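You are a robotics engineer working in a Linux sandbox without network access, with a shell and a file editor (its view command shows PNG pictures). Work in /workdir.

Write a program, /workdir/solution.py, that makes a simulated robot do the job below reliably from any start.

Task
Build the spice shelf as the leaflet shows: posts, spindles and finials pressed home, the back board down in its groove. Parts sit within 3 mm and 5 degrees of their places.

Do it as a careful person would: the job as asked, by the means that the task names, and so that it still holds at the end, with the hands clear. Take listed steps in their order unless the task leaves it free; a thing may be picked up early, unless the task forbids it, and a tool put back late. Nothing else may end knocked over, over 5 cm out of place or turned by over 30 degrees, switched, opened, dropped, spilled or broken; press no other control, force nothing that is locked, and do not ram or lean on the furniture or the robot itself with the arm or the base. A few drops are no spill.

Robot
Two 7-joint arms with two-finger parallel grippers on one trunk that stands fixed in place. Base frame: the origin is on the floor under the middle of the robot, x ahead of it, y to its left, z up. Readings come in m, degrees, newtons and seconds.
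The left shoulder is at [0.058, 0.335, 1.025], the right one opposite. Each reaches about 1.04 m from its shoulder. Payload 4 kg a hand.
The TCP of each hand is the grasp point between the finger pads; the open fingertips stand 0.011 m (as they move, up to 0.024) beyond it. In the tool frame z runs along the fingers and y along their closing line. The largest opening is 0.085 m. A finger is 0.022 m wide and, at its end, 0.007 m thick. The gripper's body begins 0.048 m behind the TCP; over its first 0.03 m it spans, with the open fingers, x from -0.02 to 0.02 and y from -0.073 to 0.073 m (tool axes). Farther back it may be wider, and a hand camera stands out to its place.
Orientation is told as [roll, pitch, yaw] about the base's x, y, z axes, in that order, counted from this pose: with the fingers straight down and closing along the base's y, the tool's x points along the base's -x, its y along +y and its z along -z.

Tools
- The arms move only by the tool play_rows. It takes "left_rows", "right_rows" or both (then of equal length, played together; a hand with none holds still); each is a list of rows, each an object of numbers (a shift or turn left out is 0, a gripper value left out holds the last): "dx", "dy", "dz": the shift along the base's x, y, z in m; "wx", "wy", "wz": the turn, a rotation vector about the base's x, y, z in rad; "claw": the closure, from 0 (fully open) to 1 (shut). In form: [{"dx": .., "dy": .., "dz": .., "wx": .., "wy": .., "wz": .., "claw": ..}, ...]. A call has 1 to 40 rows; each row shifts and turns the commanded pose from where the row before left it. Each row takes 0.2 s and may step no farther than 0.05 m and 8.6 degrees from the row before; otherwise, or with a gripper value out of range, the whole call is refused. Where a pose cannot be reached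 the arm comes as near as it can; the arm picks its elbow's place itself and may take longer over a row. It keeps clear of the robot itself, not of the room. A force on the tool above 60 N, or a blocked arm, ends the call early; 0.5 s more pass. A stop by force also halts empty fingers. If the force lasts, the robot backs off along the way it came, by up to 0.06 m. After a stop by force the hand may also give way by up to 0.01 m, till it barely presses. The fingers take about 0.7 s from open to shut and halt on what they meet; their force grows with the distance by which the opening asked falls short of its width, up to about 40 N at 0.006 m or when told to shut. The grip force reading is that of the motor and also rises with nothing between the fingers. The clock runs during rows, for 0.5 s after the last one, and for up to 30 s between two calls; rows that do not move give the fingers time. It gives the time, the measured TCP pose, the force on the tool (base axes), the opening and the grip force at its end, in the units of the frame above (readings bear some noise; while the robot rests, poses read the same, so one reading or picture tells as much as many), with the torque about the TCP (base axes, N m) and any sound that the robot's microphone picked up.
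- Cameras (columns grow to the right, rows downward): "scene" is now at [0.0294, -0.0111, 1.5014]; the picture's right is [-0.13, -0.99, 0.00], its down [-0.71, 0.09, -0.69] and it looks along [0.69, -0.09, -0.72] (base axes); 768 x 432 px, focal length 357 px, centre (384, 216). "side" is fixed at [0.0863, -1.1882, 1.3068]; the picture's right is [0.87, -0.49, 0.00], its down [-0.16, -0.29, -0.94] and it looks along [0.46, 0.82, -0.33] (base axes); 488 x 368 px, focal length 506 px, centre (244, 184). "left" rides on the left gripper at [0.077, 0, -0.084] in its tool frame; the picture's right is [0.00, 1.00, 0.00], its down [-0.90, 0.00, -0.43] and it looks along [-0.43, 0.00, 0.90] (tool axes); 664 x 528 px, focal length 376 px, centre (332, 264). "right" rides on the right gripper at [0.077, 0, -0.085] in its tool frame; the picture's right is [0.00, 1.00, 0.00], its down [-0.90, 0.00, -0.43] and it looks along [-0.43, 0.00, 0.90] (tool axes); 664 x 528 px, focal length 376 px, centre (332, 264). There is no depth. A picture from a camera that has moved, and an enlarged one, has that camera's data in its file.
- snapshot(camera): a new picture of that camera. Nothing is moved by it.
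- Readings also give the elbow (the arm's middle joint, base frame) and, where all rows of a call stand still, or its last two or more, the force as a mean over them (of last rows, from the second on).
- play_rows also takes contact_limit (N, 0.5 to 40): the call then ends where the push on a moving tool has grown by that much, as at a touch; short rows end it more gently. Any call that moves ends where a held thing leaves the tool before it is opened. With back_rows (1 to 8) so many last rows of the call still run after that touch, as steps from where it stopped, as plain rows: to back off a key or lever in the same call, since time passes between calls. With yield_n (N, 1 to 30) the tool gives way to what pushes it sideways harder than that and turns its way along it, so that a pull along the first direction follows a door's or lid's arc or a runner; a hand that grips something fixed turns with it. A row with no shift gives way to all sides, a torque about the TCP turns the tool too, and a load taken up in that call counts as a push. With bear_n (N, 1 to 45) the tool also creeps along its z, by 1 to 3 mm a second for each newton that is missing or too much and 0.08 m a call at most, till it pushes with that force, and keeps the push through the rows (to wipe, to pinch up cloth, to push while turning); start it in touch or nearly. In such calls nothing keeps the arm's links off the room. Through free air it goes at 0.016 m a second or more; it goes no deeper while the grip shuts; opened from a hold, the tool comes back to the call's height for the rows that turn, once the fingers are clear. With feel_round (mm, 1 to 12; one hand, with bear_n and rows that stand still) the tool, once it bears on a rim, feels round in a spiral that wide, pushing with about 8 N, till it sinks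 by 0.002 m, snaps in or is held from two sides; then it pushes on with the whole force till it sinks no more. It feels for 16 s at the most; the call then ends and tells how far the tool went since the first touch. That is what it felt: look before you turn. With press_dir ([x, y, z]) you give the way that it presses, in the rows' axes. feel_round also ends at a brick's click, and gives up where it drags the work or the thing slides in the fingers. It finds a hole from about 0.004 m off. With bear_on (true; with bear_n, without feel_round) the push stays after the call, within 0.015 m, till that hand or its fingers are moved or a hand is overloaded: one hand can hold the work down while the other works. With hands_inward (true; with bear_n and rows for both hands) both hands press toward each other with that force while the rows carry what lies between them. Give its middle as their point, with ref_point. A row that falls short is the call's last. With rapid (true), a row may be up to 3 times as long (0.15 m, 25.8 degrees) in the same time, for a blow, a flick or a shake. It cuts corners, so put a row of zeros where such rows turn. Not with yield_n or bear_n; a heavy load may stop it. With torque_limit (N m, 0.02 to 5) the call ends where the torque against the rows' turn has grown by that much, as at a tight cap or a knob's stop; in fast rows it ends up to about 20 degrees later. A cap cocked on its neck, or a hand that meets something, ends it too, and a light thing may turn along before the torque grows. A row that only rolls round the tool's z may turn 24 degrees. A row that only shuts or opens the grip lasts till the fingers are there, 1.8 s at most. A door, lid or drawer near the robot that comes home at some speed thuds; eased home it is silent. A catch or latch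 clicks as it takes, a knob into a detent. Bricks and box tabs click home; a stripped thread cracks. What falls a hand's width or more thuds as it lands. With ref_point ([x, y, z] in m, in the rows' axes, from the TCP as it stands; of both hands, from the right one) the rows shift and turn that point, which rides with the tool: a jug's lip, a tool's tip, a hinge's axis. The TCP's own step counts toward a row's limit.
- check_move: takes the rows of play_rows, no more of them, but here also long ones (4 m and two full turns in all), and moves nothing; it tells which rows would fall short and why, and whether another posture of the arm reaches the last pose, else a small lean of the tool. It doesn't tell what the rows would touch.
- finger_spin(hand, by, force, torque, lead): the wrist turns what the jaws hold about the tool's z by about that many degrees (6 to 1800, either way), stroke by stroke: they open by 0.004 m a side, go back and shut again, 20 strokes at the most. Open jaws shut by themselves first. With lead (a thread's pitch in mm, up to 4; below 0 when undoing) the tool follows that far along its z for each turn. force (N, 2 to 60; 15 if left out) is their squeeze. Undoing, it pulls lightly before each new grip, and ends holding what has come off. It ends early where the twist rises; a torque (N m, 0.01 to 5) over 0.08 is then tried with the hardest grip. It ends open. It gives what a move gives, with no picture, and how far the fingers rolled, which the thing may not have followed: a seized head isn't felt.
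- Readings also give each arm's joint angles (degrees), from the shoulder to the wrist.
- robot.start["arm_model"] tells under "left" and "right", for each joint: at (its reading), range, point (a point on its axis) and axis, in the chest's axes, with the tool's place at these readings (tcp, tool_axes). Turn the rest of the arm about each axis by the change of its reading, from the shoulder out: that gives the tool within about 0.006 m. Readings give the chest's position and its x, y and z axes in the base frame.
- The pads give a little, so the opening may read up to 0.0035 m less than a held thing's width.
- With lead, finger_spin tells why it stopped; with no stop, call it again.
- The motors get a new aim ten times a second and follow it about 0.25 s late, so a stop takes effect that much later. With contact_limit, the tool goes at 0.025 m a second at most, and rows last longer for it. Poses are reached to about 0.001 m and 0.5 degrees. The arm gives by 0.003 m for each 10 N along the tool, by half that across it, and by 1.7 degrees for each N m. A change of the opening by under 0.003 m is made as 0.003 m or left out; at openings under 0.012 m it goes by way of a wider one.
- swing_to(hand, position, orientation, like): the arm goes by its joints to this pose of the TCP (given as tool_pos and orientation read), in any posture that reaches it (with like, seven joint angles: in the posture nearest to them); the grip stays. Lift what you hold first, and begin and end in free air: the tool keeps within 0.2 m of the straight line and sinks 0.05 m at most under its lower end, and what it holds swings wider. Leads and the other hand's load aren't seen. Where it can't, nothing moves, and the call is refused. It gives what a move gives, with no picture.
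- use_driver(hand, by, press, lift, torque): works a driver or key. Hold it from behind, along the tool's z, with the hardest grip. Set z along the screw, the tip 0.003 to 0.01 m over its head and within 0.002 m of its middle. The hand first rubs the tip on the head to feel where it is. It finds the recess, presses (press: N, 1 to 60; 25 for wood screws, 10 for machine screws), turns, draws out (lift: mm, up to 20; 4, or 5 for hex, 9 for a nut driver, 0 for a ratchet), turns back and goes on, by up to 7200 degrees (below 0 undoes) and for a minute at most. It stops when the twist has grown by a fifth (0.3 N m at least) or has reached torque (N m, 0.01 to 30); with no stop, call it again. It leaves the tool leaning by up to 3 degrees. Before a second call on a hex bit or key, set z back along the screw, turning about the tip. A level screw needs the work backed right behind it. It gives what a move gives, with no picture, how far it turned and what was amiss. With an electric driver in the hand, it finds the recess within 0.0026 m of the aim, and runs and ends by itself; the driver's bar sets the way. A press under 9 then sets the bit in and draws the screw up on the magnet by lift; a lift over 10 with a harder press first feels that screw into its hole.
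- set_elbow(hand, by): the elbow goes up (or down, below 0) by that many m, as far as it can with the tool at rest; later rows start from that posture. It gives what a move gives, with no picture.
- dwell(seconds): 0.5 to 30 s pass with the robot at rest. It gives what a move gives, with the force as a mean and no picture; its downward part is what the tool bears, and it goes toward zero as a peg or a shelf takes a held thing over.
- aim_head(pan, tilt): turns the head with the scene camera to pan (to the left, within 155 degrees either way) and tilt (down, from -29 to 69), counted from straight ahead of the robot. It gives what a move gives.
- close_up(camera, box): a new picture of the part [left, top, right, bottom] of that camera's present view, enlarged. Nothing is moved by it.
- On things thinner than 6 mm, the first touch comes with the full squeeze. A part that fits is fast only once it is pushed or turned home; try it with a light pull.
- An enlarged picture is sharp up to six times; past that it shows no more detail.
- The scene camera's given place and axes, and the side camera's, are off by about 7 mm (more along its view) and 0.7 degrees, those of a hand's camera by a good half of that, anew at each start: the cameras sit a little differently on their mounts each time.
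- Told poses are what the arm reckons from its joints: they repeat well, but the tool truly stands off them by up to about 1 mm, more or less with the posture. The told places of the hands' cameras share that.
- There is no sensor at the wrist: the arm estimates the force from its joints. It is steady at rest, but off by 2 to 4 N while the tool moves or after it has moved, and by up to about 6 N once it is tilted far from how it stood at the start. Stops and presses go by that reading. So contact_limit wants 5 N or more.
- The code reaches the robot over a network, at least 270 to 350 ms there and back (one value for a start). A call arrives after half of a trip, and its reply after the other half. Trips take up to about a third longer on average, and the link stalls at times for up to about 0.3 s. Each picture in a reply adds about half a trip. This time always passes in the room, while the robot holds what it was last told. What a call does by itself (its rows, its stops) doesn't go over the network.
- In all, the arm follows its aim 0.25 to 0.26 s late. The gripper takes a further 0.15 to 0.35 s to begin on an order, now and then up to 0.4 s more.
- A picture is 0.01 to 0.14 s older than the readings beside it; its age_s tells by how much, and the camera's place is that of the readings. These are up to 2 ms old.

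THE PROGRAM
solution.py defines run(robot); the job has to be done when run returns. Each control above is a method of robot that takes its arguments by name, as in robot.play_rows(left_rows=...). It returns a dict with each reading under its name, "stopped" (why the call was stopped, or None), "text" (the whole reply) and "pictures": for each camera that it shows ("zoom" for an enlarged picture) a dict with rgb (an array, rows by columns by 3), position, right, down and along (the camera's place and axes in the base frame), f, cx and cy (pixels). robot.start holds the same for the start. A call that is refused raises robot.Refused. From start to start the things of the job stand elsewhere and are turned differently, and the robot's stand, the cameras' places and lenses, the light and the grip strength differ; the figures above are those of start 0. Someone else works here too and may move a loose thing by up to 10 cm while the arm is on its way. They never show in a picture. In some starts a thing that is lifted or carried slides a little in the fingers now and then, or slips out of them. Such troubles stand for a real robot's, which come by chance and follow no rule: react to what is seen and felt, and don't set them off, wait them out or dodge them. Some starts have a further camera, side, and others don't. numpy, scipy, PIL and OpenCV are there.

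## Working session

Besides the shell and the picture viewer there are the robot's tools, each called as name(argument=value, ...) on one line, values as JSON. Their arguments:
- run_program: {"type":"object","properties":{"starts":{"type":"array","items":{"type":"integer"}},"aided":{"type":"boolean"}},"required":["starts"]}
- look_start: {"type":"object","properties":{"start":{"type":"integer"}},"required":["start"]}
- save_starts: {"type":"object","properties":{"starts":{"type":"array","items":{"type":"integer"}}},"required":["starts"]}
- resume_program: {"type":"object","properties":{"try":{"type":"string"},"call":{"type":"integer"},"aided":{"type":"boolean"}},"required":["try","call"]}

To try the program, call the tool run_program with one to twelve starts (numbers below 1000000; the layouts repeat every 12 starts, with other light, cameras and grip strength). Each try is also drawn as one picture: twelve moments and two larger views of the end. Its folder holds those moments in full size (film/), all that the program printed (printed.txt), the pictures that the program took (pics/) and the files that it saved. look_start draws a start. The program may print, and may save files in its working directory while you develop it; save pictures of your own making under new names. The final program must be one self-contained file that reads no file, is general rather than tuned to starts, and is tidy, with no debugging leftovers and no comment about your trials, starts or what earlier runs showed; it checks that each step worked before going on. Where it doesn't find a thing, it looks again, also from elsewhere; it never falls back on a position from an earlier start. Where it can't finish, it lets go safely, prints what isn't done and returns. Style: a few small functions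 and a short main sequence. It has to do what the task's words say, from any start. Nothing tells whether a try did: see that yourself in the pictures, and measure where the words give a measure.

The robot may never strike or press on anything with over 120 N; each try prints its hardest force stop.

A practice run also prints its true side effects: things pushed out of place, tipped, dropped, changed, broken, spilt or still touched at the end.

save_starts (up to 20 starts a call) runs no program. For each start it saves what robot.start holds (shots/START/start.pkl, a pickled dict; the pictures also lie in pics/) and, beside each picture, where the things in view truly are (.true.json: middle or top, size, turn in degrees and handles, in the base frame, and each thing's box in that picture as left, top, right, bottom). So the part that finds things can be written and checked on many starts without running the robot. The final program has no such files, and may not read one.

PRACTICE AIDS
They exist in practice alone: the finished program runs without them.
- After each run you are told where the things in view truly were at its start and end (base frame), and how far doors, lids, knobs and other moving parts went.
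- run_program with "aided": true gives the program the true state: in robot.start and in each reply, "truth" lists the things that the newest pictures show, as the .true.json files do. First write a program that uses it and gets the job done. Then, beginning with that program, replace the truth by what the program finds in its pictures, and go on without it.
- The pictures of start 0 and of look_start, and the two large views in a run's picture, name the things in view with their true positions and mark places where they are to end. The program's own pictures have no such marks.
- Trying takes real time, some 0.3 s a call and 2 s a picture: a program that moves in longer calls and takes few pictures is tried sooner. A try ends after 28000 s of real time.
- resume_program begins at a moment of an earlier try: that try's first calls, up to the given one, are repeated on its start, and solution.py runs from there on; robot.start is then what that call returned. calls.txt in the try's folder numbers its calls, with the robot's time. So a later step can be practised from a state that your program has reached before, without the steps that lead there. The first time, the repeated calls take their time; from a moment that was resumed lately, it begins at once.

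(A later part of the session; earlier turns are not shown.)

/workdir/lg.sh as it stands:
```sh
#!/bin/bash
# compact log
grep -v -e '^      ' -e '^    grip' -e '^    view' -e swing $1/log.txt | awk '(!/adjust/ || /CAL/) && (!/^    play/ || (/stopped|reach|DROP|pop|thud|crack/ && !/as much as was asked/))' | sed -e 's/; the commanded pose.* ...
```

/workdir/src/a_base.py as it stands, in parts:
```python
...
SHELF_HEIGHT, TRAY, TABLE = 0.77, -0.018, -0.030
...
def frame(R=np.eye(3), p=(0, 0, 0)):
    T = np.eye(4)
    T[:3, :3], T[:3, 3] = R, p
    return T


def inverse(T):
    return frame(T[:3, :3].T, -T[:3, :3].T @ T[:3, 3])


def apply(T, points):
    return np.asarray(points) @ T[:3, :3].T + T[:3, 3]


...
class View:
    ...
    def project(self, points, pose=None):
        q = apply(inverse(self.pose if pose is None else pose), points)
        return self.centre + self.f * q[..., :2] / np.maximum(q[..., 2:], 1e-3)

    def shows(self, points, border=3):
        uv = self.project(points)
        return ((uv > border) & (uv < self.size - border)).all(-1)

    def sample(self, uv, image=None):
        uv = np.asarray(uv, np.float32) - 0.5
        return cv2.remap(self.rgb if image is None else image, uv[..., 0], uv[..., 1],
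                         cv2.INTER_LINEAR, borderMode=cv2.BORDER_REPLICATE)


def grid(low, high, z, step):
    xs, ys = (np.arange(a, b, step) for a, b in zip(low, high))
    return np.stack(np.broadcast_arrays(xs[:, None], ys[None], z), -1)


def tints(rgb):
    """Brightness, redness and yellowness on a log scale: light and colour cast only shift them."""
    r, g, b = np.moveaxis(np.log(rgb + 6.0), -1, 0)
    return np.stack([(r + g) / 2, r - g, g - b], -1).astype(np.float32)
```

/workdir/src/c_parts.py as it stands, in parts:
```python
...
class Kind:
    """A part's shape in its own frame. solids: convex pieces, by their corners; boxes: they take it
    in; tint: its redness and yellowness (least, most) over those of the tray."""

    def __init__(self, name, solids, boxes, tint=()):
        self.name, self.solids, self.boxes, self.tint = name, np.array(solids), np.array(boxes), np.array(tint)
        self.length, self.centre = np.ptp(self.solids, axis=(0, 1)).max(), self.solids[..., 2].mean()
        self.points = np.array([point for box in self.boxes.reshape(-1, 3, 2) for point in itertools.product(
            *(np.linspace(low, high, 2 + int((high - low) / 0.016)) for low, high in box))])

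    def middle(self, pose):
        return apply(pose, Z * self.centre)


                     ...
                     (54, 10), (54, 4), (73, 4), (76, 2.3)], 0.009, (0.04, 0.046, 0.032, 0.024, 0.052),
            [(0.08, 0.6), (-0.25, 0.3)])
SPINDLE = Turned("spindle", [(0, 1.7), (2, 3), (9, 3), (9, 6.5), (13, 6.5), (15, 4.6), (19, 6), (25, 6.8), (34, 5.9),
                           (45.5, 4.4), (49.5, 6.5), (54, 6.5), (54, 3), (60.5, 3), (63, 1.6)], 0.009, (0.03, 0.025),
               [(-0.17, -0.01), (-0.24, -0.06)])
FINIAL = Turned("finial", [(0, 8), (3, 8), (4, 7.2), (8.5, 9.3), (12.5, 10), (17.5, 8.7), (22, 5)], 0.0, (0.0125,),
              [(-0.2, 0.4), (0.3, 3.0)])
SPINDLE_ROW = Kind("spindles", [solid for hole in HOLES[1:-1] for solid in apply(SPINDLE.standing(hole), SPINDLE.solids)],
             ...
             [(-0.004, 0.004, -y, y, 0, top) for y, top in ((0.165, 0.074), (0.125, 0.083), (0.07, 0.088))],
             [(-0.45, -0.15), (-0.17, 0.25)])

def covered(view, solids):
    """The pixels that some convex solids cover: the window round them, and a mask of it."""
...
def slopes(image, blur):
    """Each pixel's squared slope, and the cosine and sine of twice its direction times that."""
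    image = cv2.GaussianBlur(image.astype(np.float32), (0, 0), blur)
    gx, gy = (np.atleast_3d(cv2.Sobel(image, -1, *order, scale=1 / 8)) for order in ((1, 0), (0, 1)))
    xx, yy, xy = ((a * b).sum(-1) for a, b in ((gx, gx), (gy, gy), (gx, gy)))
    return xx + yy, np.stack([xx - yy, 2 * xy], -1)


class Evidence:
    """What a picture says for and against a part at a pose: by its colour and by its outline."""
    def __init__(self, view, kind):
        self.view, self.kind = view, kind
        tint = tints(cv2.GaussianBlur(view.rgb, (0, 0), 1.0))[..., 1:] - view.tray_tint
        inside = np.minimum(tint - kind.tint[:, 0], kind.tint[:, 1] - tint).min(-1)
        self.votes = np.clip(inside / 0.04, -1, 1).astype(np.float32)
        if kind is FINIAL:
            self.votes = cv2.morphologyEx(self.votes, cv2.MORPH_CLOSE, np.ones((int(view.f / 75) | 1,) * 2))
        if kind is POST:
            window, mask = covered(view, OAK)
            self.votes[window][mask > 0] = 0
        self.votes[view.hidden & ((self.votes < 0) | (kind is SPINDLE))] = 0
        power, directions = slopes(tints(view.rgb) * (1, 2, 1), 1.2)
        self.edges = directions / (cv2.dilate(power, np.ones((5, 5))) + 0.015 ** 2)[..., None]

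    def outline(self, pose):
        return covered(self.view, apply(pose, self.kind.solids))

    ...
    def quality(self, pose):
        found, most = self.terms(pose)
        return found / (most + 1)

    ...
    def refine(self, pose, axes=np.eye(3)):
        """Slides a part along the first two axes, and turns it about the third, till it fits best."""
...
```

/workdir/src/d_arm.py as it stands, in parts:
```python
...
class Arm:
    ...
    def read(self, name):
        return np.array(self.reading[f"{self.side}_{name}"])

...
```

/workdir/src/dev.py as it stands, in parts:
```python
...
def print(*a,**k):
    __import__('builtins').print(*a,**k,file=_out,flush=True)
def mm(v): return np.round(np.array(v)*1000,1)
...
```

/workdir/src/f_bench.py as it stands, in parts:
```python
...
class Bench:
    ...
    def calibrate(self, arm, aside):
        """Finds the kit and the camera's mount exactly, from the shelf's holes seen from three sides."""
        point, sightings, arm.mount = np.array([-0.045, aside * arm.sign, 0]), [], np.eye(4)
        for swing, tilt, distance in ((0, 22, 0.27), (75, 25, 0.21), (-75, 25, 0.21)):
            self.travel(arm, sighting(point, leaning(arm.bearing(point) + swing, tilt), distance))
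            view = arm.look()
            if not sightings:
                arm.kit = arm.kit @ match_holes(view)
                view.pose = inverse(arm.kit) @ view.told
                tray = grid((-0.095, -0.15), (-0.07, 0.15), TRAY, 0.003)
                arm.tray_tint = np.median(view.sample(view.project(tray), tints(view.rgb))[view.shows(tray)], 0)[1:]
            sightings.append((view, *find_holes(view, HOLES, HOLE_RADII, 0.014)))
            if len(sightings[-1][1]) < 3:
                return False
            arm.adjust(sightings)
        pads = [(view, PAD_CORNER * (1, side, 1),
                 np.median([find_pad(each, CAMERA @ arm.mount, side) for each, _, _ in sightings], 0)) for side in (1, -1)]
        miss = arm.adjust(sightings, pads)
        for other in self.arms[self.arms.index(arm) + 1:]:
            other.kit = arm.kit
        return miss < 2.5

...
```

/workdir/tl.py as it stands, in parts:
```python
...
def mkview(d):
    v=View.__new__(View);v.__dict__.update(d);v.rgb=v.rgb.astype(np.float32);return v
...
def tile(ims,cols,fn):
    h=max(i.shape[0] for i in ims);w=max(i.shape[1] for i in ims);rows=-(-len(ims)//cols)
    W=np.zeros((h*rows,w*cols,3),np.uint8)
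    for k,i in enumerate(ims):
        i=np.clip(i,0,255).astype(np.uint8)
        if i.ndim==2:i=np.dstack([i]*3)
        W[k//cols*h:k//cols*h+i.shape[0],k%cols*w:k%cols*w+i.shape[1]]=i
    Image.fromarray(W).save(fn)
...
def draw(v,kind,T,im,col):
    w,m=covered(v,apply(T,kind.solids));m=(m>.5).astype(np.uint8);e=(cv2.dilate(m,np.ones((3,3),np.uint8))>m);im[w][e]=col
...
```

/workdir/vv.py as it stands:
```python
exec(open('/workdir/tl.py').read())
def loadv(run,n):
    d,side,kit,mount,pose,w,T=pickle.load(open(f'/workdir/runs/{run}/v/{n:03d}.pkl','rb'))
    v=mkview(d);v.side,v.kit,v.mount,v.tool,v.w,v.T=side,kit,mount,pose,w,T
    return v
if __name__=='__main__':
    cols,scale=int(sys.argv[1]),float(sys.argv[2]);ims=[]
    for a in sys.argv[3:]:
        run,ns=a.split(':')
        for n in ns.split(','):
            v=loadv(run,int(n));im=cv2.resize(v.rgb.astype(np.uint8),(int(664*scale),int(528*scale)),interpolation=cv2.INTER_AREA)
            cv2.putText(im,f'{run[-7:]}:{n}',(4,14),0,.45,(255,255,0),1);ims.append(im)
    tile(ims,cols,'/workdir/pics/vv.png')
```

run_program(starts=[0,2,6,9], aided=true)

```text
start 0: the program ran to its end; ended at 589 s after 304 calls; force stops 0; side effects: spice back is still touched; picture: runs/012_start0/film.png
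truly, at the start (base frame, m): gallery rail middle [0.605, -0.13, 0.77], turned -90.0 degrees; arched back board middle [0.825, -0.13, 0.796], turned -90.0 degrees; turned spindle middle [0.675, 0.24, 0.786], turned -90.0 degrees; turned spindle middle [0.675, 0.194, 0.786], turned -90.0 degrees; turned spindle middle [0.675, 0.148, 0.786], turned -90.0 degrees; turned spindle middle [0.675, 0.102, 0.786], turned -90.0 degrees; turned spindle middle [0.75, 0.217, 0.786], turned -90.0 degrees; turned spindle middle [0.75, 0.171, 0.786], turned -90.0 degrees; turned spindle middle [0.75, 0.125, 0.786], turned -90.0 degrees; corner post middle [0.77, -0.358, 0.762], turned 177.0 degrees; brass finial middle [0.685, -0.37, 0.763], turned -143.0 degrees; corner post middle [0.825, -0.482, 0.762], turned -111.0 degrees; brass finial middle [0.511, -0.237, 0.75], turned 35.0 degrees; lettered mug middle [0.44, 0.895, 0.978], turned -38.0 degrees; water bottle middle [0.581, 0.914, 1.046], turned 20.0 degrees; water bottle cap middle [0.581, 0.914, 1.168], turned 20.0 degrees
truly, at the end (base frame, m): gallery rail middle [0.663, -0.13, 0.821], turned -90.0 degrees; arched back board middle [0.757, -0.115, 0.814], turned -90.0 degrees; turned spindle middle [0.663, -0.05, 0.793], turned -118.0 degrees; turned spindle middle [0.663, -0.13, 0.793], turned -150.0 degrees; turned spindle middle [0.662, -0.21, 0.793], turned -150.0 degrees; turned spindle middle [0.662, -0.25, 0.793], turned -180.0 degrees; turned spindle middle [0.663, -0.09, 0.793], turned -101.0 degrees; turned spindle middle [0.663, -0.01, 0.793], turned -147.0 degrees; turned spindle middle [0.662, -0.17, 0.793], turned -140.0 degrees; corner post middle [0.663, 0.032, 0.799], turned -82.0 degrees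; brass finial middle [0.663, 0.032, 0.839], turned -112.0 degrees; corner post middle [0.662, -0.292, 0.799], turned -105.0 degrees; brass finial middle [0.662, -0.292, 0.839], turned -144.0 degrees; oak shelf board middle [0.701, -0.13, 0.761], turned -90.0 degrees; shelf kit board middle [0.7, -0.131, 0.756], turned -90.0 degrees; spice shelf leaflet middle [1.002, -0.103, 0.873], turned -98.0 degrees
truly, parts that move: laser bracket slides from 0 (shut) to 160 (open) mm: -0 at the start, -0 to -0 on the way, -0 at the end

start 2: the program ran to its end; ended at 669 s after 319 calls; force stops 0; side effects: spice back is still touched; picture: runs/012_start2/film.png
truly, at the start (base frame, m): gallery rail middle [0.605, -0.03, 0.77], turned -90.0 degrees; arched back board middle [0.825, -0.03, 0.796], turned -90.0 degrees; turned spindle middle [0.675, 0.34, 0.786], turned -90.0 degrees; turned spindle middle [0.675, 0.294, 0.786], turned -90.0 degrees; turned spindle middle [0.675, 0.248, 0.786], turned -90.0 degrees; turned spindle middle [0.675, 0.202, 0.786], turned -90.0 degrees; turned spindle middle [0.75, 0.317, 0.786], turned -90.0 degrees; turned spindle middle [0.75, 0.271, 0.786], turned -90.0 degrees; turned spindle middle [0.75, 0.225, 0.786], turned -90.0 degrees; corner post middle [0.737, -0.248, 0.762], turned 45.0 degrees; brass finial middle [0.517, -0.315, 0.75], turned -88.0 degrees; corner post middle [0.773, -0.434, 0.762], turned 141.0 degrees; brass finial middle [0.613, -0.292, 0.763], turned -148.0 degrees; lettered mug middle [0.44, 0.995, 0.978], turned -38.0 degrees
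truly, at the end (base frame, m): gallery rail middle [0.645, -0.031, 0.821], turned -91.0 degrees; arched back board middle [0.757, -0.015, 0.796], turned -90.0 degrees; turned spindle middle [0.646, 0.049, 0.793], turned -152.0 degrees; turned spindle middle [0.644, -0.031, 0.793], turned -162.0 degrees; turned spindle middle [0.642, -0.111, 0.793], turned -153.0 degrees; turned spindle middle [0.641, -0.151, 0.793], turned 177.0 degrees; turned spindle middle [0.645, 0.009, 0.793], turned -102.0 degrees; turned spindle middle [0.647, 0.089, 0.793], turned -148.0 degrees; turned spindle middle [0.643, -0.071, 0.793], turned -162.0 degrees; corner post middle [0.641, -0.193, 0.799], turned -89.0 degrees; brass finial middle [0.641, -0.193, 0.839], turned 64.0 degrees; corner post middle [0.648, 0.131, 0.799], turned 160.0 degrees; brass finial middle [0.648, 0.131, 0.839], turned -127.0 degrees; oak shelf board middle [0.682, -0.032, 0.761], turned -91.0 degrees; shelf kit board middle [0.682, -0.032, 0.756], turned -91.0 degrees; spice shelf leaflet middle [0.994, -0.119, 0.873], turned -91.0 degrees

start 6: the program ran to its end; ended at 500 s after 217 calls; force stops 0; side effects: none; picture: runs/012_start6/film.png
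truly, at the start (base frame, m): gallery rail middle [0.605, 0.02, 0.77], turned -90.0 degrees; arched back board middle [0.825, 0.02, 0.796], turned -90.0 degrees; turned spindle middle [0.675, 0.39, 0.786], turned -90.0 degrees; turned spindle middle [0.675, 0.344, 0.786], turned -90.0 degrees; turned spindle middle [0.675, 0.298, 0.786], turned -90.0 degrees; turned spindle middle [0.675, 0.252, 0.786], turned -90.0 degrees; turned spindle middle [0.75, 0.367, 0.786], turned -90.0 degrees; turned spindle middle [0.75, 0.321, 0.786], turned -90.0 degrees; turned spindle middle [0.75, 0.275, 0.786], turned -90.0 degrees; corner post middle [0.84, -0.182, 0.762], turned -32.0 degrees; brass finial middle [0.584, -0.2, 0.763], turned -177.0 degrees; corner post middle [0.761, -0.362, 0.762], turned 52.0 degrees; brass finial middle [0.622, -0.21, 0.763], turned 71.0 degrees
truly, at the end (base frame, m): gallery rail middle [0.605, 0.02, 0.77], turned -90.0 degrees; arched back board middle [0.825, 0.02, 0.796], turned -90.0 degrees; turned spindle middle [0.677, 0.059, 0.793], turned 165.0 degrees; turned spindle middle [0.677, 0.099, 0.793], turned -150.0 degrees; turned spindle middle [0.677, -0.021, 0.793], turned -138.0 degrees; turned spindle middle [0.677, -0.061, 0.793], turned -160.0 degrees; turned spindle middle [0.677, 0.019, 0.793], turned -152.0 degrees; turned spindle middle [0.75, 0.321, 0.786], turned -90.0 degrees; turned spindle middle [0.677, -0.101, 0.793], turned -150.0 degrees; corner post middle [0.677, -0.143, 0.799], turned -143.0 degrees; brass finial middle [0.584, -0.2, 0.763], turned -177.0 degrees; corner post middle [0.677, 0.181, 0.799], turned -153.0 degrees; brass finial middle [0.622, -0.21, 0.763], turned 71.0 degrees

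start 9: the program ran to its end; ended at 589 s after 300 calls; force stops 0; side effects: spice finial1 is still touched; spice rail is still touched; picture: runs/012_start9/film.png
truly, at the start (base frame, m): gallery rail middle [0.605, -0.03, 0.77], turned -90.0 degrees; arched back board middle [0.825, -0.03, 0.796], turned -90.0 degrees; turned spindle middle [0.675, 0.34, 0.786], turned -90.0 degrees; turned spindle middle [0.675, 0.294, 0.786], turned -90.0 degrees; turned spindle middle [0.675, 0.248, 0.786], turned -90.0 degrees; turned spindle middle [0.675, 0.202, 0.786], turned -90.0 degrees; turned spindle middle [0.75, 0.317, 0.786], turned -90.0 degrees; turned spindle middle [0.75, 0.271, 0.786], turned -90.0 degrees; turned spindle middle [0.75, 0.225, 0.786], turned -90.0 degrees; corner post middle [0.815, -0.225, 0.762], turned 169.0 degrees; brass finial middle [0.521, -0.019, 0.75], turned -111.0 degrees; corner post middle [0.782, -0.35, 0.762], turned -146.0 degrees; brass finial middle [0.67, -0.36, 0.763], turned -90.0 degrees; lettered mug middle [0.44, 0.995, 0.978], turned -38.0 degrees; oak shelf board middle [0.715, -0.03, 0.761], turned -90.0 degrees; shelf kit board middle [0.715, -0.03, 0.756], turned -90.0 degrees
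truly, at the end (base frame, m): gallery rail middle [0.677, -0.029, 0.821], turned -90.0 degrees; arched back board middle [0.825, -0.03, 0.796], turned -90.0 degrees; turned spindle middle [0.678, 0.051, 0.793], turned -150.0 degrees; turned spindle middle [0.678, -0.029, 0.793], turned -160.0 degrees; turned spindle middle [0.678, -0.109, 0.793], turned -152.0 degrees; turned spindle middle [0.678, -0.149, 0.793], turned 177.0 degrees; turned spindle middle [0.678, 0.011, 0.793], turned -100.0 degrees; turned spindle middle [0.678, 0.091, 0.793], turned -147.0 degrees; turned spindle middle [0.678, -0.069, 0.793], turned -160.0 degrees; corner post middle [0.678, -0.191, 0.799], turned -115.0 degrees; brass finial middle [0.521, -0.019, 0.75], turned -111.0 degrees; corner post middle [0.678, 0.133, 0.799], turned -120.0 degrees; brass finial middle [0.678, 0.133, 0.84], turned -55.0 degrees; oak shelf board middle [0.716, -0.029, 0.761], turned -90.0 degrees; shelf kit board middle [0.715, -0.03, 0.756], turned -90.0 degrees; spice shelf leaflet middle [0.995, 0.03, 0.873], turned -85.0 degrees
```

```bash
cd /workdir; ./lg.sh runs/012_start0 | cut -c1-700 | awk '!/^PLAN spindle/ || NR%3==0'; grep -m12 "push" runs/012_start0/log.txt | sed 's/  */ /g'
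```

```text
kit 0.8 [0.705 -0.13 0.77 ];adjust [8, 6, 8] [0.7153 -0.1295 0.7703] 0.17 [-3.1 -3.4 -0.8] 0.32 CAL;adjust [9, 7, 8] [0.715 -0.1301 0.7699] -0.03 [1.4 2.6 3.3] 0.27 CAL;FOUND post [58.4 -231.1 -8. ] [-0.74 0.67 0. ];FOUND post [106.9 -347.4 -8. ] [0.51 -0.86 0. ];FOUND finial [-30.1 -239.8 -7.2];FOUND finial [-204.1 -106.6 -20. ] [0.76 -0.65 0. ]
PLAN post right direct w20 cost 5.0 part [58. -231. -8.] [-0.74 0.67 0. ] ;pick 50 az -42 | place 40 az 100 ;shift [0.1 -0.1 0. ] [0. 0. 0.1];took 19.8 [28.4 0. 57.8];holes 2;follow [-0.3 -0. ] 0.01;inhand 13 [0 0 0] tilt 1;touch [-0.2 -0. 1.6];pressed [-0.3 0.2 0.1] True
PLAN post right relay w20 cost 7.4 part [107. -347. -8.] [0.51 -0.86 0. ] ;pick 30 az -59 | place 30 az -99 ;shift [-7.8 -5.2 0. ] [-0. 0. -0.2]
PLAN post right relay w20 cost 7.3 part [99. -353. -8.] [0.51 -0.86 0. ] ;pick 30 az -60 | place 30 az 77 ;shift [-0. -0. 0.] [-0. 0. 0.2];took 19.8 [-39.8 0. -2.2]
PLAN post right direct w20 cost 3.2 part [-90. -340. -8.] [0.23 0.97 -0. ] ;pick 30 az -103 | place 60 az -30 ;shift [6.2 -1.1 0. ] [0. -0. 0.9]
PLAN post right direct w20 cost 3.2 part [-84. -341. -8.] [0.22 0.98 -0. ] ;pick 30 az -103 | place 60 az -30 ;shift [-0.1 0.1 0. ] [0. -0. 0.1];took 18.6 [-28.6 0. 37.9];holes 5;follow [0.4 0.1] 0.01;inhand 19 [0 0 0] tilt 0;touch [0.3 0.1 2. ];pressed [-0.6 0.3 0.5] True
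PLAN spindle right direct w14 cost 1.2 part [35. 255. 16.] ;pick 30 az 30 | place 30 az -20 ;shift [0.3 -0.4 0. ];took 12.9 [-15.4 0. 37.7];holes 4;follow [-0. -0.1] -0.0;inhand 28 [0 0 0] tilt 0;touch [-0.1 0. 1.4];pressed [0.1 0. 0.2] True
PLAN spindle left direct w14 cost 0.7 part [-40. 370. 16.] ;pick 10 az -10 | place 10 az -40 ;shift [0.9 -0.6 0. ];took 12.5 [-5.4 -0. 41.7];holes 2;follow [0.2 -0.2] -0.0;inhand 37 [1 0 0] tilt 0;touch [-0.4 0.3 1. ];pressed [-0. 0.2 -0.2] True
PLAN rail right direct w20 cost 1.3 part [-110. 0. 0.] ;pick 0 az 0 | place 0 az 0 ;rail holes 7;shift [0.2 -0.3 -0.4] [0. 0. -0.2];took 20.1 [-0. 0. 20.7];rail holes 4;inhand 43 [0 0 0] tilt 0;in hand [0.1 -0.3 0.2] [0.13 0.2 -0.07];touch [0.2 0.1 -0.2];pressed [0.1 0.1 -0.2] False
PLAN finial right direct w20 cost 1.5 part [-30. -240. -7.] ;pick 10 az -2 | place 10 az 30 ;shift [-0.2 -0.8 0. ];took 20.1 [-5.1 0. 28.5];holes 4;follow [0.5 -0.4] -0.06;inhand 46 [0 0 -1] tilt 0;touch [0.2 0.6 1.5];pressed [-0.1 0.4 0.2] True
PLAN finial right direct w20 cost 7.3 part [-204. -107. -20.] [0.76 -0.65 0. ] ;pick 50 az 140 | place 40 az 50 ;shift [-0.5 -0. 0. ] [-0. -0. 0.9];took 20.1 [1.2 -0. 29.9];holes 3;follow [-0.1 0.1] -0.02;inhand 49 [0 0 0] tilt 5;touch [0.4 0.7 2. ];pressed [0.1 0.5 -0. ] True;holes 6;follow [0.2 0.3] -0.0;board [109.6 -1. -18. ] [0. 0. -0.07];lean 7.0
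PLAN back board right direct w8 cost 3.3 part [107. -1. 21.] [-0.12 0. 0.99] ;pick 36 az 80 | place 35 az 90 ;shift [0. 0. -0.];took 8.0 [-45. 0. 73.];flat [3.2 1.1 13.3];inhand 52 [8 0 -10] tilt 6;wall 15.0;depth [38.1 15. -13.4] [-0.1 -0.08 0.08];flat [0.6 0.1 -13.5];inhand 55 [1 0 0] tilt 6;wall 15.0;depth [38.2 14.4 -0.2] [0. 0.08 -0. ];flat [1.6 -1. -10.1];inhand 58 [-5 1 9] tilt 6;wall 13.1;depth [40.7 14.3 9.5] [0.6 -0.49 0.19]
Traceback (most recent call last):;File "solution.py", line 1259, in run;fit_board(b);~~~~~~~~~^^^;File "solution.py", line 1209, in fit_board;raise Unfinished("the back board won't go into its groove");<run_path>.Unfinished: the back board won't go into its groove;;
```

```bash
cd /workdir; ./lg.sh runs/012_start6 | tail -3 | cut -c1-1000; ./lg.sh runs/012_start9 | tail -5 | cut -c1-1000;  ./lg.sh runs/012_start2 | tail -7 | cut -c1-1000
```

```text
PLAN spindle left direct w14 cost 0.6 part [-40. 370. 16.] ;pick 0 az 0 | place 0 az 0 ;shift [-0.1 0.4 0. ];took 12.4 [0.2 0. 42.1];holes 3;follow [0.3 0.1] 0.01;inhand 32 [0 -1 0] tilt 0;touch [-0.7 0.2 3.2];pressed [-0.6 0.6 2.3] True
PLAN spindle left direct w14 cost 0.6 part [-40. 324. 16.] ;pick 0 az 0 | place 0 az 0 ;shift [-0.6 0.4 0. ];took 12.8 [-0.6 0. 41.5];holes 2;follow [0.1 -0.4] -0.01;inhand 35 [0 0 -1] tilt 0;touch [-0.2 0.4 0.8];pressed [-0.6 0.5 -0.5] True
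Traceback (most recent call last):;File "solution.py", line 1255, in run;fit_turned(b, SPINDLE, h);~~~~~~~~~~^^^^^^^^^^^^^^^;File "solution.py", line 1087, in fit_turned;bench.search(kind, near);~~~~~~~~~~~~^^^^^^^^^^^^;File "solution.py", line 953, in search;raise Unfinished(f"a {kind.name} can't be found");<run_path>.Unfinished: a spindle can't be found;;
PLAN spindle left direct w14 cost 0.6 part [-40. 370. 16.] ;pick 0 az 0 | place 0 az 0 ;shift [0.4 -0.7 0. ];took 12.8 [-0.3 0. 41.5];holes 2;follow [0. -0.1] 0.01;inhand 38 [1 0 0] tilt 1;touch [0.4 0.2 1.5];pressed [0.1 0.3 -2.6] True
PLAN spindle left direct w14 cost 0.7 part [35. 301. 16.] ;pick 10 az -10 | place 10 az -70 ;shift [0.1 -0.8 0. ];took 12.5 [-5.2 0. 42.1];holes 1;follow [0.6 -0. ] 0.0;inhand 41 [0 0 0] tilt 0;touch [-0.1 -0.1 0.9];pressed [-1. 0.3 -0.4] True;follow [-0.9 -0.4] 0.14
PLAN rail left direct w20 cost 1.0 part [-110. 0. 0.] ;pick 20 az -90 | place 20 az -90 ;rail holes 6;shift [-0. 0.8 0.1] [0. -0. -0.1];took 20.0 [-2.5 0. 20.1];rail holes 2;inhand 44 [-1 0 1] tilt 0;in hand [-0. 0. 0.2] [-0.21 -0.28 0.26];touch [0.1 0.2 0. ];pressed [0.1 0.1 -0.2] False
PLAN finial right direct w20 cost 2.4 part [-46. -330. -7.] ;pick 20 az 1 | place 20 az 40 ;shift [-0.5 -0.1 0. ];took 20.3 [-9.5 0. 29.4];holes 4;follow [0.3 -0.3] 0.02;inhand 47 [1 1 -1] tilt 0;touch [0.5 0.3 1.4];play r t 539.2 p [-37.8 161.5 83.6] F [-5.7 1. 1.2] w 20.0 stops so far: 1 stopped in row 3 : the arm was blocked (hand on something outside);pressed [0.9 0.7 -4.4] False;holes 4;follow [-0.2 0.5] -0.17;inhand 49 [2 1 -6] tilt 2;touch [0.4 0.2 -4.6];play r t 574.0 p [-38.1 161.6 83.4] F [-3.1 0.6 4.3] w 20.0 stops so far: 2 stopped in row 3 : the arm was blocked (hand on something outside);pressed [0.2 0.1 -4.5] False
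Traceback (most recent call last):;File "solution.py", line 1258, in run;fit_turned(b, FINIAL, HOLES[k] + 0.057 * Z);~~~~~~~~~~^^^^^^^^^^^^^^^^^^^^^^^^^^^^^^^^^;File "solution.py", line 1102, in fit_turned;raise Unfinished(f"a {kind.name} won't go in");<run_path>.Unfinished: a finial won't go in;;
PLAN spindle left direct w14 cost 0.7 part [35. 301. 16.] ;pick 10 az -10 | place 10 az -70 ;shift [-0.5 -1. 0. ];took 12.3 [-4.8 0. 41.5];holes 1;follow [-0.1 -0.3] 0.0;inhand 40 [0 -1 0] tilt 0;touch [0.4 -0.3 6.5];feel l t 428.5 p [-38.4 122.8 33.8] F [0.3 -0.8 2.5] w 12.3 the left tool went since the first touch: [0.0, 0.0007, -0.006] stopped in row 10 : it sank and bears again, or is held from two sides;pressed [0.1 0.3 -0.2] True;follow [0.3 0.1] 0.09
PLAN rail left direct w20 cost 1.0 part [-110. 0. 0.] ;pick 15 az -90 | place 15 az -90 ;rail holes 5;shift [-1. 0.1 -0.4] [0. -0. -0.2];took 19.9 [-2.5 0. 20.7];rail holes 2;inhand 43 [-1 0 0] tilt 0;in hand [0. 0.3 0. ] [-0.4 -0.1 -0.14];touch [-0.3 -0.4 -0.1];pressed [-0.1 -0.6 0.1] False
PLAN finial left direct w20 cost 2.2 part [-102. -262. -7.] ;pick 30 az -44 | place 30 az -20 ;shift [-1. -0.6 0. ];took 19.6 [-11.2 0. 28.9];holes 2;follow [0.7 0.3] 0.01;inhand 46 [0 0 0] tilt 1;touch [0.5 -0.2 1.6];pressed [0.2 0. -0.5] True
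PLAN finial right relay w20 cost 8.4 part [-200. -285. -20.] [1. 0.08 0. ] ;pick 0 az -112 | place 0 az 154 ;shift [-1.4 -0.7 0. ] [0. 0. 0.7];took 19.9 [-17.9 0. 17.8]
PLAN finial right direct w20 cost 5.3 part [-80. -300. -8.] [0.01 -1. 0. ] ;pick 60 az 90 | place 30 az 110 ;shift [0.8 -0.2 0. ] [-0. -0. 1.1];took 19.9 [-0.6 0. 30.9];holes 1;follow [-0.4 -1. ] 0.0;inhand 50 [-1 0 -1] tilt 5;touch [0.1 0.7 1.8];pressed [-0.5 0.3 0.3] True;holes 7;follow [-0. 0.4] 0.0;board [109. 0.3 -18. ] [0. 0. -0.];lean 7.5
PLAN back board right direct w8 cost 7.5 part [106. 0. 21.] [-0.13 0. 0.99] ;pick 41 az 81 | place 40 az 90 ;shift [-0. 0. -0.];took 8.0 [-18.9 0. 94.6];flat [3.1 3.2 12.5];inhand 53 [6 1 -10] tilt 7;wall 15.0;depth [38.5 15.8 -22.2] [0.7 -0.15 -0.07];flat [0.4 0. -13. ];inhand 56 [0 0 -1] tilt 7;wall 15.0;depth [39.5 15.9 -12.1] [0.9 0.08 0.22];flat [4.5 0.1 -8.2];inhand 59 [-6 1 4] tilt 7;wall 15.0;depth [40.4 16.2 -10. ] [0.7 -0.53 0. ]
Traceback (most recent call last):;File "solution.py", line 1259, in run;fit_board(b);~~~~~~~~~^^^;File "solution.py", line 1209, in fit_board;raise Unfinished("the back board won't go into its groove");<run_path>.Unfinished: the back board won't go into its groove;;
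```

```bash
cd /workdir; f(){ sed -e 's/  */ /g;s/\[ /[/g' | cut -c1-230; }; awk '/PLAN back/{p=1} p' runs/012_start0/log.txt | head -14 | f; echo; awk '/PLAN back/{p=1} p' runs/012_start2/log.txt | head -14 | tail -8| f; echo;  awk '/PLAN finial/{p=1} p' runs/012_start9/log.txt | grep -e push -e touch | head -14| f; echo; awk '/PLAN spindle/{n++} n>=6' runs/012_start6/log.txt | grep -e "  q " -e view -e PLAN| f | head -40
```

```text
PLAN back board right direct w8 cost 3.3 part [107. -1. 21.] [-0.12 0. 0.99] 
 pick p[101 -7 66] tilt 36 az 80 cam az 95 z 0.6 | place p[38 -6 77] tilt 35 az 90 cam az 90 z 0.6 | hold [-44.2 0. 72.9]
 grip r t 517.4 p [-1.3 -9.3 221.2] off [0. 0. 0.] [0. -0. -0.1] F [1.2 -0.9 0.4] w 36.5 q [2 39 -28 70 25 50 -16]
 play r t 521.8 p [89.3 -6.1 115.9] off [0. 0.8 -0.6] [-0. 0. -0.2] F [-1.5 -0.8 0.2] w 36.5 q [-6 77 -57 20 22 79 84]
 view 51
 shift [0. 0. 0.] [0. 0. -0.]
 play r t 523.6 p [92.4 -7.7 96.2] off [0.3 -0.8 -0.3] [-0. 0. 0.3] F [-1. -0.9 -0.6] w 36.5 q [-5 79 -57 18 22 79 85]
 play r t 526.0 p [100.7 -6. 66.6] off [-0.3 0.6 0.1] [-0.1 -0.4 -0.1] F [-0.2 -0.8 0.5] w 36.5 q [-4 82 -56 17 22 77 87]
 grip r t 527.6 p [100.8 -5.9 67.1] off [0.1 0.1 0.5] [-0. 0.3 0. ] F [2.6 -0.5 0.4] w 8.0 q [-4 82 -56 15 21 78 87]
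 took 8.0 [-45. 0. 73.]
 play r t 531.4 p [89.1 -7.4 67.9] off [-3.3 -1.4 -28.1] [-0.3 2.7 -0.3] F [6.1 -1.5 -11.1] w 8.0 q [-8 79 -56 29 22 70 85]
 play r t 533.6 p [23.4 -3.9 129.2] off [3.4 1.1 28.6] [0.4 -2.4 0.3] F [-1.3 -1.3 -2.3] w 8.0 q [-14 70 -59 43 21 72 76]
 play r t 535.9 p [23.2 -3.9 98.9] off [-0.2 0. -0.3] [-0. 0.1 0.1] F [-1.2 0.1 -1.7] w 8.0 q [-15 72 -59 45 21 69 77]
 flat [3.2 1.1 13.3]

 play r t 597.0 p [91.8 -46. 95.5] off [-0.2 0.6 -0.5] [0.1 -0.2 0.3] F [3.2 0.3 -0.7] w 36.5 q [1 76 -20 20 -21 75 92]
 play r t 599.5 p [100.7 -45.8 66.1] off [0.3 0.2 0.1] [-0.2 -0.1 0. ] F [2.6 -0.4 -0.5] w 36.5 q [2 81 -19 14 -21 76 92]
 grip r t 601.2 p [100.3 -45.8 66.3] off [-0.4 0. 0.2] [-0. 0.3 -0.1] F [4.6 0.8 0.4] w 8.0 q [2 81 -19 13 -21 77 92]
 took 8.0 [-18.9 0. 94.6]
 play r t 605.2 p [88.4 -49.4 67. ] off [-2.8 -3.4 -27.9] [-0.6 2.6 -1. ] F [11.2 0.2 -10.5] w 8.4 q [0 74 -20 31 -21 66 96]
 play r t 607.6 p [23.2 -43.8 127.1] off [3.2 2.6 27.5] [0.7 -2.4 0.5] F [1.7 1.3 -2.8] w 8.0 q [-2 64 -22 44 -22 69 92]
 play r t 610.1 p [23.1 -43.2 97.1] off [-0.1 0.6 0. ] [-0. 0. -0.] F [2.8 -0.2 -1.6] w 8.0 q [-2 66 -22 45 -22 66 94]
 flat [3.1 3.2 12.5]

 touch [0.5 0.3 1.4]
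 push [0. 0. 0.] [-38.4 161.6 7.4] [0. 0. 0.]
 push [-1.2 -0.9 2.6] [-38.2 161.6 7.3] [-0.2 0. -2.9]
 push [-2.8 -2.3 5.8] [-38.2 161.6 7.2] [-0.6 -0.3 -5.8]
 push [-1.8 -1. 8.3] [-38.2 161.5 7.1] [-1.4 -0.9 -8.7]
 push [-0.9 -0.9 9.9] [-38.1 161.7 6.5] [-2. -1.4 -11.1]
 push [-1.6 -1.2 11.6] [-37.9 162. 5. ] [-2.5 -1.9 -12.6]
 push [-0.9 0.1 11.2] [-37.9 161.9 2.5] [-3. -2.2 -13.1]
 push [-1.2 -0.5 12.7] [-37.7 161.9 1.5] [-3.5 -2.1 -15.1]
 push [-1. -0.8 15.4] [-37.8 161.9 1.4] [-3.7 -2.3 -18. ]
 push [-2.5 -2.2 18.6] [-37.8 161.9 1.4] [-4. -2.5 -21. ]
 push [-2.2 -1.6 20.6] [-37.8 161.9 1.4] [-4.8 -3.2 -24. ]
 push [-1.9 -2. 23.1] [-37.9 161.9 1.4] [-5.3 -3.7 -27. ]
 push [-2.8 -1.9 25.9] [-37.9 161.9 1.3] [-5.9 -4.3 -29.9]

PLAN spindle left direct w14 cost 0.6 part [-40. 370. 16.] [0. 0. 1.] 
 view 30 | spindle [-39 371 17] tilt 0
 q spindle [-40.1 370.4 15.8] [0. 0. 1.] 0.35 0.4
 view 31 | spindle [-38 371 18] tilt 0 | spindle [-39 325 17] tilt 0
 view 32 | spindle [-51 66 47] tilt 0
PLAN spindle left direct w14 cost 0.6 part [-40. 324. 16.] [0. 0. 1.] 
 view 33 | spindle [-40 325 17] tilt 0
 q spindle [-40.6 324.4 15.8] [0. 0. 1.] 0.6 0.42
 view 34 | spindle [-40 326 18] tilt 1
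 view 35 | spindle [-53 106 49] tilt 0 | post [-38 162 30] tilt 0
 view 36
 q spindle [206.7 -205.1 -23.2] [-0.06 1. 0. ] 0.93 0.15
 view 37
 view 38
 q spindle [-337.7 -85.9 -23.2] [1. 0.03 0. ] 0.8 0.11
 q spindle [-352. -88.2 -23.2] [-0.98 -0.22 0. ] 0.71 0.14
 q spindle [-457.5 -173.3 -23.2] [-0.96 -0.28 0. ] 0.58 0.05
 q spindle [-290. -262. -23.2] [1. -0.02 0. ] 0.69 0.06
 q spindle [-350.2 -105.7 -23.2] [-0.95 0.33 0. ] 0.64 0.15
 q spindle [-314.1 -90. -23.2] [0.78 -0.63 0. ] 0.67 0.14
 q spindle [-259.7 -234.7 -23.2] [0.91 -0.42 0. ] 0.62 0.07
 q spindle [-362.5 -103.7 -23.2] [-0.23 0.97 0. ] 0.63 0.11
 q spindle [-341.3 -219. -23.2] [-0.68 0.73 0. ] 0.71 0.13
 q spindle [-271.2 -260.7 -23.2] [-1. 0.06 0. ] 0.64 0.08
 view 39
 q spindle [-368.8 -612.8 -23.2] [0.96 -0.28 0. ] 0.63 0.23
 q spindle [-287.2 -292.3 -23.2] [-0.77 -0.63 0. ] 0.62 0.02
 q spindle [-249.6 -462.2 -23.2] [-0.95 0.3 0. ] 0.46 0.11
 q spindle [-226. -584.9 -23.2] [0.96 -0.3 0. ] 0.58 0.18
 q spindle [-353.3 -622.9 -23.2] [0.75 -0.66 0. ] 0.4 0.11
 q spindle [-274.6 -282.1 -23.2] [0.98 0.2 0. ] 0.39 0.17
 q spindle [-314.4 -595.6 -23.2] [0.97 0.26 0. ] 0.51 0.19
 q spindle [-252.4 -428. -23.2] [-0.97 -0.23 0. ] 0.21 0.08
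 q spindle [-248.1 -583.1 -23.2] [1. -0.02 0. ] 0.51 0.12
 view 40
 q spindle [206.9 -154. -23.2] [-0.4 -0.92 0. ] 0.9 0.08
 q spindle [-256.9 38.6 -23.2] [0.9 -0.44 0. ] 0.6 0.1
 view 41
 q spindle [-356.6 92.4 -23.2] [-0.96 -0.29 0. ] 0.68 0.04
 q spindle [-203.6 -183.4 -23.2] [-0.93 -0.37 0. ] 0.63 0.19
```

```bash
cd /workdir; f(){ sed -e 's/  */ /g;s/\[ /[/g' | cut -c1-150; }; grep -A8 "part \[ 35. 301" runs/012_start6/log.txt | grep -e " q s" -e view -e PLAN | f; grep -e " q spindle \[[ -]*[0-9][0-9]\.[0-9]* *[23][0-9][0-9]" runs/012_start6/log.txt | f | tail -8; grep "view" runs/012_start6/log.txt | tail -10 | f | tr '\n' ';'; python3 vv.py 3 0.6 012_start6:27,30,33,42,43,44
```

```text
PLAN spindle left direct w14 cost 0.7 part [35. 301. 16.] [0. 0. 1.] 
 view 23 | spindle [36 302 17] tilt 0
 q spindle [35.2 301.5 15.8] [0. 0. 1.] 0.44 0.33
 q spindle [20.5 154.1 6.8] [-0.15 -0.99 0. ] 0.8 0.19
 q spindle [17.3 133.5 6.8] [-0.15 -0.99 0. ] 0.8 0.17
 q spindle [20.7 155.3 6.8] [-0.15 -0.99 0. ] 0.78 0.2
 q spindle [35.5 254. 15.8] [0. 0. 1.] 0.6 0.39
 q spindle [-39.4 232.9 15.8] [0. 0. 1.] 0.48 0.36
 q spindle [35.2 301.5 15.8] [0. 0. 1.] 0.44 0.33
 q spindle [-40.5 278.1 15.8] [0. 0. 1.] 0.46 0.35
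 q spindle [35.3 347.4 15.8] [0. 0. 1.] 0.63 0.4
 q spindle [-40.1 370.4 15.8] [0. 0. 1.] 0.35 0.4
 q spindle [-40.6 324.4 15.8] [0. 0. 1.] 0.6 0.42
 q spindle [35. 301.5 15.8] [0. 0. 1.] 0.36 0.32
 view 35 | spindle [-53 106 49] tilt 0 | post [-38 162 30] tilt 0; view 36; view 37; view 38; view 39; view 40; view 41; view 42; view 43; view 44;
```

View /workdir/pics/vv.png

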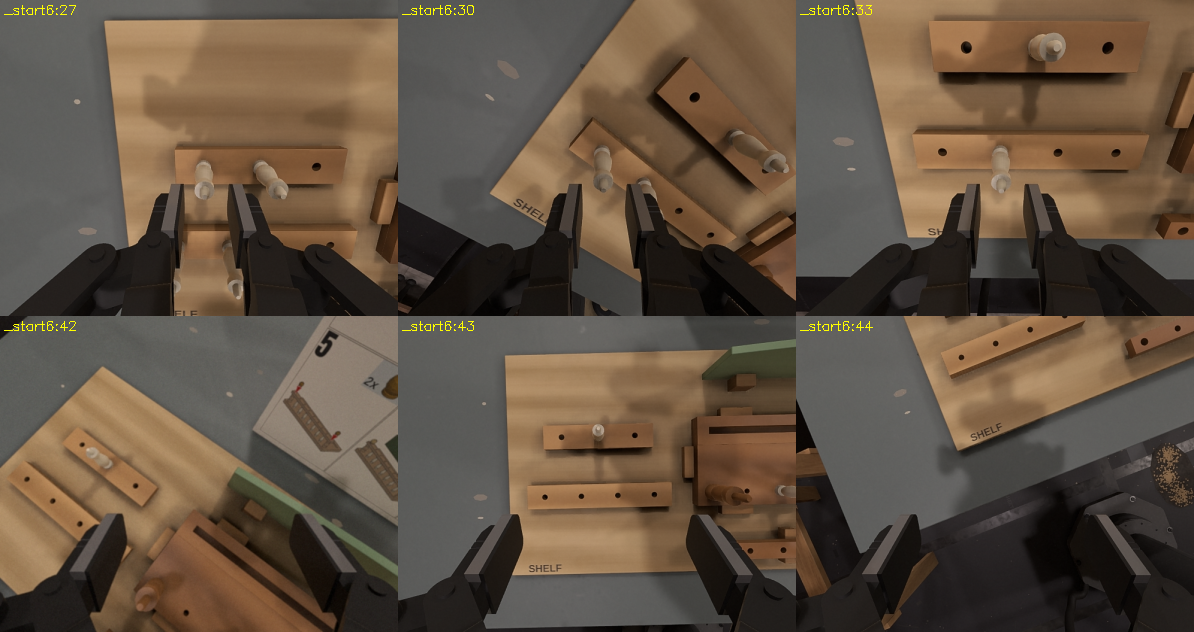

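```bash
cd /workdir; cat > t7.py <<'E'
exec(open('/workdir/vv.py').read().split("if __name__")[0])
import builtins
for run in ('010_start3','010_start5','011_start0','011_start1','012_start0','012_start2','012_start6','012_start9'):
    S=[];Q=[];TB=[]
    for f in sorted(glob.glob(f'runs/{run}/v/*.pkl'))[3::2]:
        v=loadv(run,int(f[-7:-4]))
        if v.tray_tint is None: continue
        t=tints(cv2.GaussianBlur(v.rgb,(0,0),1.0))
        P=grid((-.14,-.4),(.14,.4),TRAY,.01).reshape(-1,3);P=P[(abs(P[:,1])>.2)&v.shows(P)]
        if len(P)<30: continue
        L=np.percentile(v.sample(v.project(P)[None],t)[0][:,0],70)
        P=grid((-.21,-.4),(-.16,.4),TABLE,.01).reshape(-1,3);P=P[v.shows(P)]
        if len(P)>30:
            uv=v.project(P);ok=v.sample(uv[None],v.hidden.astype(np.float32))[0]==0
            if ok.sum()>20:TB.append(np.median(v.sample(uv[None],t)[0][ok],0)-np.r_[L,v.tray_tint])
        e=None
        for T in v.T:
            c=apply(inverse(v.kit),T['centre'])
            if 'spindle' in T['name'] and c[2]<.025 and T['tilt']<3 and v.shows(c,30):
                e=e or Evidence(v,SPINDLE);pose=frame(p=c-.0315*Z);w,m=e.outline(pose)
                if (v.hidden[w]*m).sum()>.05*m.sum(): continue
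                pose=e.refine(pose);w,m=e.outline(pose);Q.append(e.quality(pose))
                m=cv2.erode(m,np.ones((3,3)))>.99;S.append(t[w][m]-np.r_[L,v.tray_tint])
    if S:
        S=np.concatenate(S);builtins.print(run,v.tray_tint.round(2),'sp',np.percentile(S,[3,50,97],0).T.round(2).tolist().__repr__()[:0],*[np.percentile(S[:,k],[3,50,97]).round(2) for k in range(3)],'table',np.median(TB,0).round(2),'q',np.percentile(Q,[0,50],0).T.round(2).ravel(),len(Q))
E
python3 t7.py
```

```text
010_start5 [0.27 0.34] sp  [-0.52 -0.14  0.14] [-0.12 -0.06  0.08] [-0.16 -0.08  0.09] table [-0.45 -0.23 -0.27] q [-0.37  0.41  0.07  0.39] 11
011_start0 [0.31 0.32] sp  [-0.54 -0.04  0.26] [-0.14 -0.09  0.04] [-0.18 -0.12  0.08] table [-0.47 -0.23 -0.27] q [-0.13  0.68  0.27  0.45] 27
011_start1 [0.24 0.23] sp  [-0.6  -0.06  0.26] [-0.13 -0.07  0.05] [-0.18 -0.11  0.08] table [-0.53 -0.22 -0.27] q [-0.34  0.57  0.25  0.38] 39
012_start0 [0.27 0.29] sp  [-0.79 -0.18  0.3 ] [-0.14 -0.07  0.2 ] [-0.18 -0.1   0.28] table [-0.43 -0.23 -0.27] q [-1.   -0.09  0.08  0.23] 54
012_start2 [0.24 0.3 ] sp  [-0.77 -0.17  0.26] [-0.13 -0.06  0.23] [-0.19 -0.09  0.28] table [-0.4  -0.22 -0.27] q [-1.   -0.06  0.09  0.31] 62
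012_start6 [0.24 0.3 ] sp  [-0.45  0.05  0.32] [-0.14 -0.09  0.05] [-0.2  -0.11  0.08] table [-0.44 -0.24 -0.27] q [-0.34  0.62  0.31  0.42] 24
012_start9 [0.26 0.24] sp  [-0.53  0.    1.36] [-0.14 -0.08  0.01] [-0.18 -0.1   0.05] table [-0.49 -0.23 -0.26] q [-0.19  0.49  0.23  0.43] 34
```

```bash
cd /workdir; python3 - <<'E'
def sub(fn,a,b):
    s=open(fn).read();assert a in s,(fn,a);open(fn,'w').write(s.replace(a,b,1))
C='src/c_parts.py'
sub(C,"tint: its redness and yellowness (least, most) over those of the tray.","tint: its brightness, redness and yellowness (least, most) over those of the tray.")
sub(C,"[(0.08, 0.6), (-0.25, 0.3)]","[(-9, 9), (0.08, 0.6), (-0.25, 0.3)]")
sub(C,"[(-0.17, -0.01), (-0.24, -0.06)]","[(-0.8, 9), (-0.18, 0.0), (-0.23, -0.025)]")
sub(C,"[(-0.2, 0.4), (0.3, 3.0)]","[(-9, 9), (-0.2, 0.4), (0.3, 3.0)]")
sub(C,"[(-0.45, -0.15), (-0.17, 0.25)]","[(-9, 9), (-0.45, -0.15), (-0.17, 0.25)]")
sub(C,"1.0))[..., 1:] - view.tray_tint","1.0)) - view.tray_tint")
sub(C,"slopes(tints(view.rgb) * (1, 2, 1), 1.2)","slopes(tints(view.rgb) * (SW if kind is SPINDLE else (1, 2, 1)), SB if kind is SPINDLE else 1.2)")
sub('src/f_bench.py',"[view.shows(tray)], 0)[1:]","[view.shows(tray)], 0)")
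sub('vv.py',"    return v\n","""    if v.tray_tint is not None and len(v.tray_tint)==2:
        if (run,side) not in _L:
            for m in range(1,200):
                d,s,k,mo,*_=pickle.load(open(f'/workdir/runs/{run}/v/{m:03d}.pkl','rb'))
                if s==side: break
            u=mkview(d);u.pose=inverse(kit)@u.told@mount;P=grid((-.095,-.15),(-.07,.15),TRAY,.003)
            _L[run,side]=np.median(u.sample(u.project(P),tints(u.rgb))[u.shows(P)],0)[0]
        v.tray_tint=np.r_[_L[run,side],v.tray_tint]
    return v
_L={}
""")
E
cat > t7.py <<'E'
exec(open('/workdir/vv.py').read().split("if __name__")[0])
import builtins
print=lambda *a,**k:None
cases=[]
for run in ('010_start5','011_start0','011_start1','012_start0','012_start2','012_start6','012_start9'):
    for f in sorted(glob.glob(f'runs/{run}/v/*.pkl'))[3:44:3]:
        v=loadv(run,int(f[-7:-4]))
        if v.tray_tint is None: continue
        ps=[]
        for T in v.T:
            c=apply(inverse(v.kit),T['centre'])
            if 'spindle' in T['name'] and c[2]<.02 and c[1]>.2 and T['tilt']<3 and v.shows(c,30):
                pose=frame(p=np.r_[c[:2],-.015]);w,m=covered(v,apply(pose,SPINDLE.solids))
                if (v.hidden[w]*m).sum()<.05*m.sum(): ps.append(pose)
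        if ps: cases.append((run,int(f[-7:-4]),ps[:2]))
for SW,SB in (((1,2,1),1.2),((.5,2,2),1.2),((.3,2,2),1.6),((.5,3,3),1.6)):
    Q=[];E=[]
    for run,n,ps in cases:
        e=Evidence(loadv(run,n),SPINDLE)
        for p in ps: r=e.refine(p);Q.append(e.quality(r));E.append(np.linalg.norm((r-p)[:3,3]))
    builtins.print(SW,SB,len(Q),np.percentile(Q,[0,5,25,50],0).T.round(2).tolist().__repr__()[:0],*np.percentile(Q,[0,5,25,50],0).T.round(2),mm(np.percentile(E,[50,90,100])))
E
python3 t7.py
```

```text
(1, 2, 1) 1.2 47  [-0.96 -0.23  0.43  0.76] [0.16 0.18 0.32 0.38] [ 0.6  2.4 12.8]
(0.5, 2, 2) 1.2 47  [-0.97 -0.23  0.43  0.76] [0.13 0.19 0.34 0.41] [0.6 2.4 4.4]
(0.3, 2, 2) 1.6 47  [-0.96 -0.23  0.43  0.76] [0.12 0.19 0.37 0.46] [0.6 2.4 2.9]
(0.5, 3, 3) 1.6 47  [-0.96 -0.23  0.43  0.76] [0.13 0.2  0.39 0.47] [0.6 2.5 2.9]
```

```bash
cd /workdir; python3 - <<'E'
s=open('t7.py').read()
i=s.index('for SW,SB')
s=s[:i]+'''SW,SB=(.5,3,3),1.6
R=[]
for run,n,ps in cases:
    v=loadv(run,n);e=Evidence(v,SPINDLE)
    for p in ps:
        r=e.refine(p);im=v.rgb.copy();draw(v,SPINDLE,r,im,(0,255,0));c=np.clip(v.project(SPINDLE.middle(r)).astype(int),60,v.size-60)
        w=np.s_[c[1]-60:c[1]+60,c[0]-60:c[0]+60];im=np.vstack([im[w],np.dstack([e.votes[w]*127+128]*3)]);q=e.quality(r)
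        cv2.putText(im,f'{run[2:3]}_{run[-1]}:{n} {q[0]:.1f} {q[1]:.2f}',(2,12),0,.35,(255,255,0),1);R.append((q[0]+3*q[1],im))
R.sort(key=lambda r:r[0]);tile([r[1] for r in R[:20]],10,'pics/a.png')
'''
open('t7b.py','w').write(s)
E
python3 t7b.py
```

```text
(no output)
```

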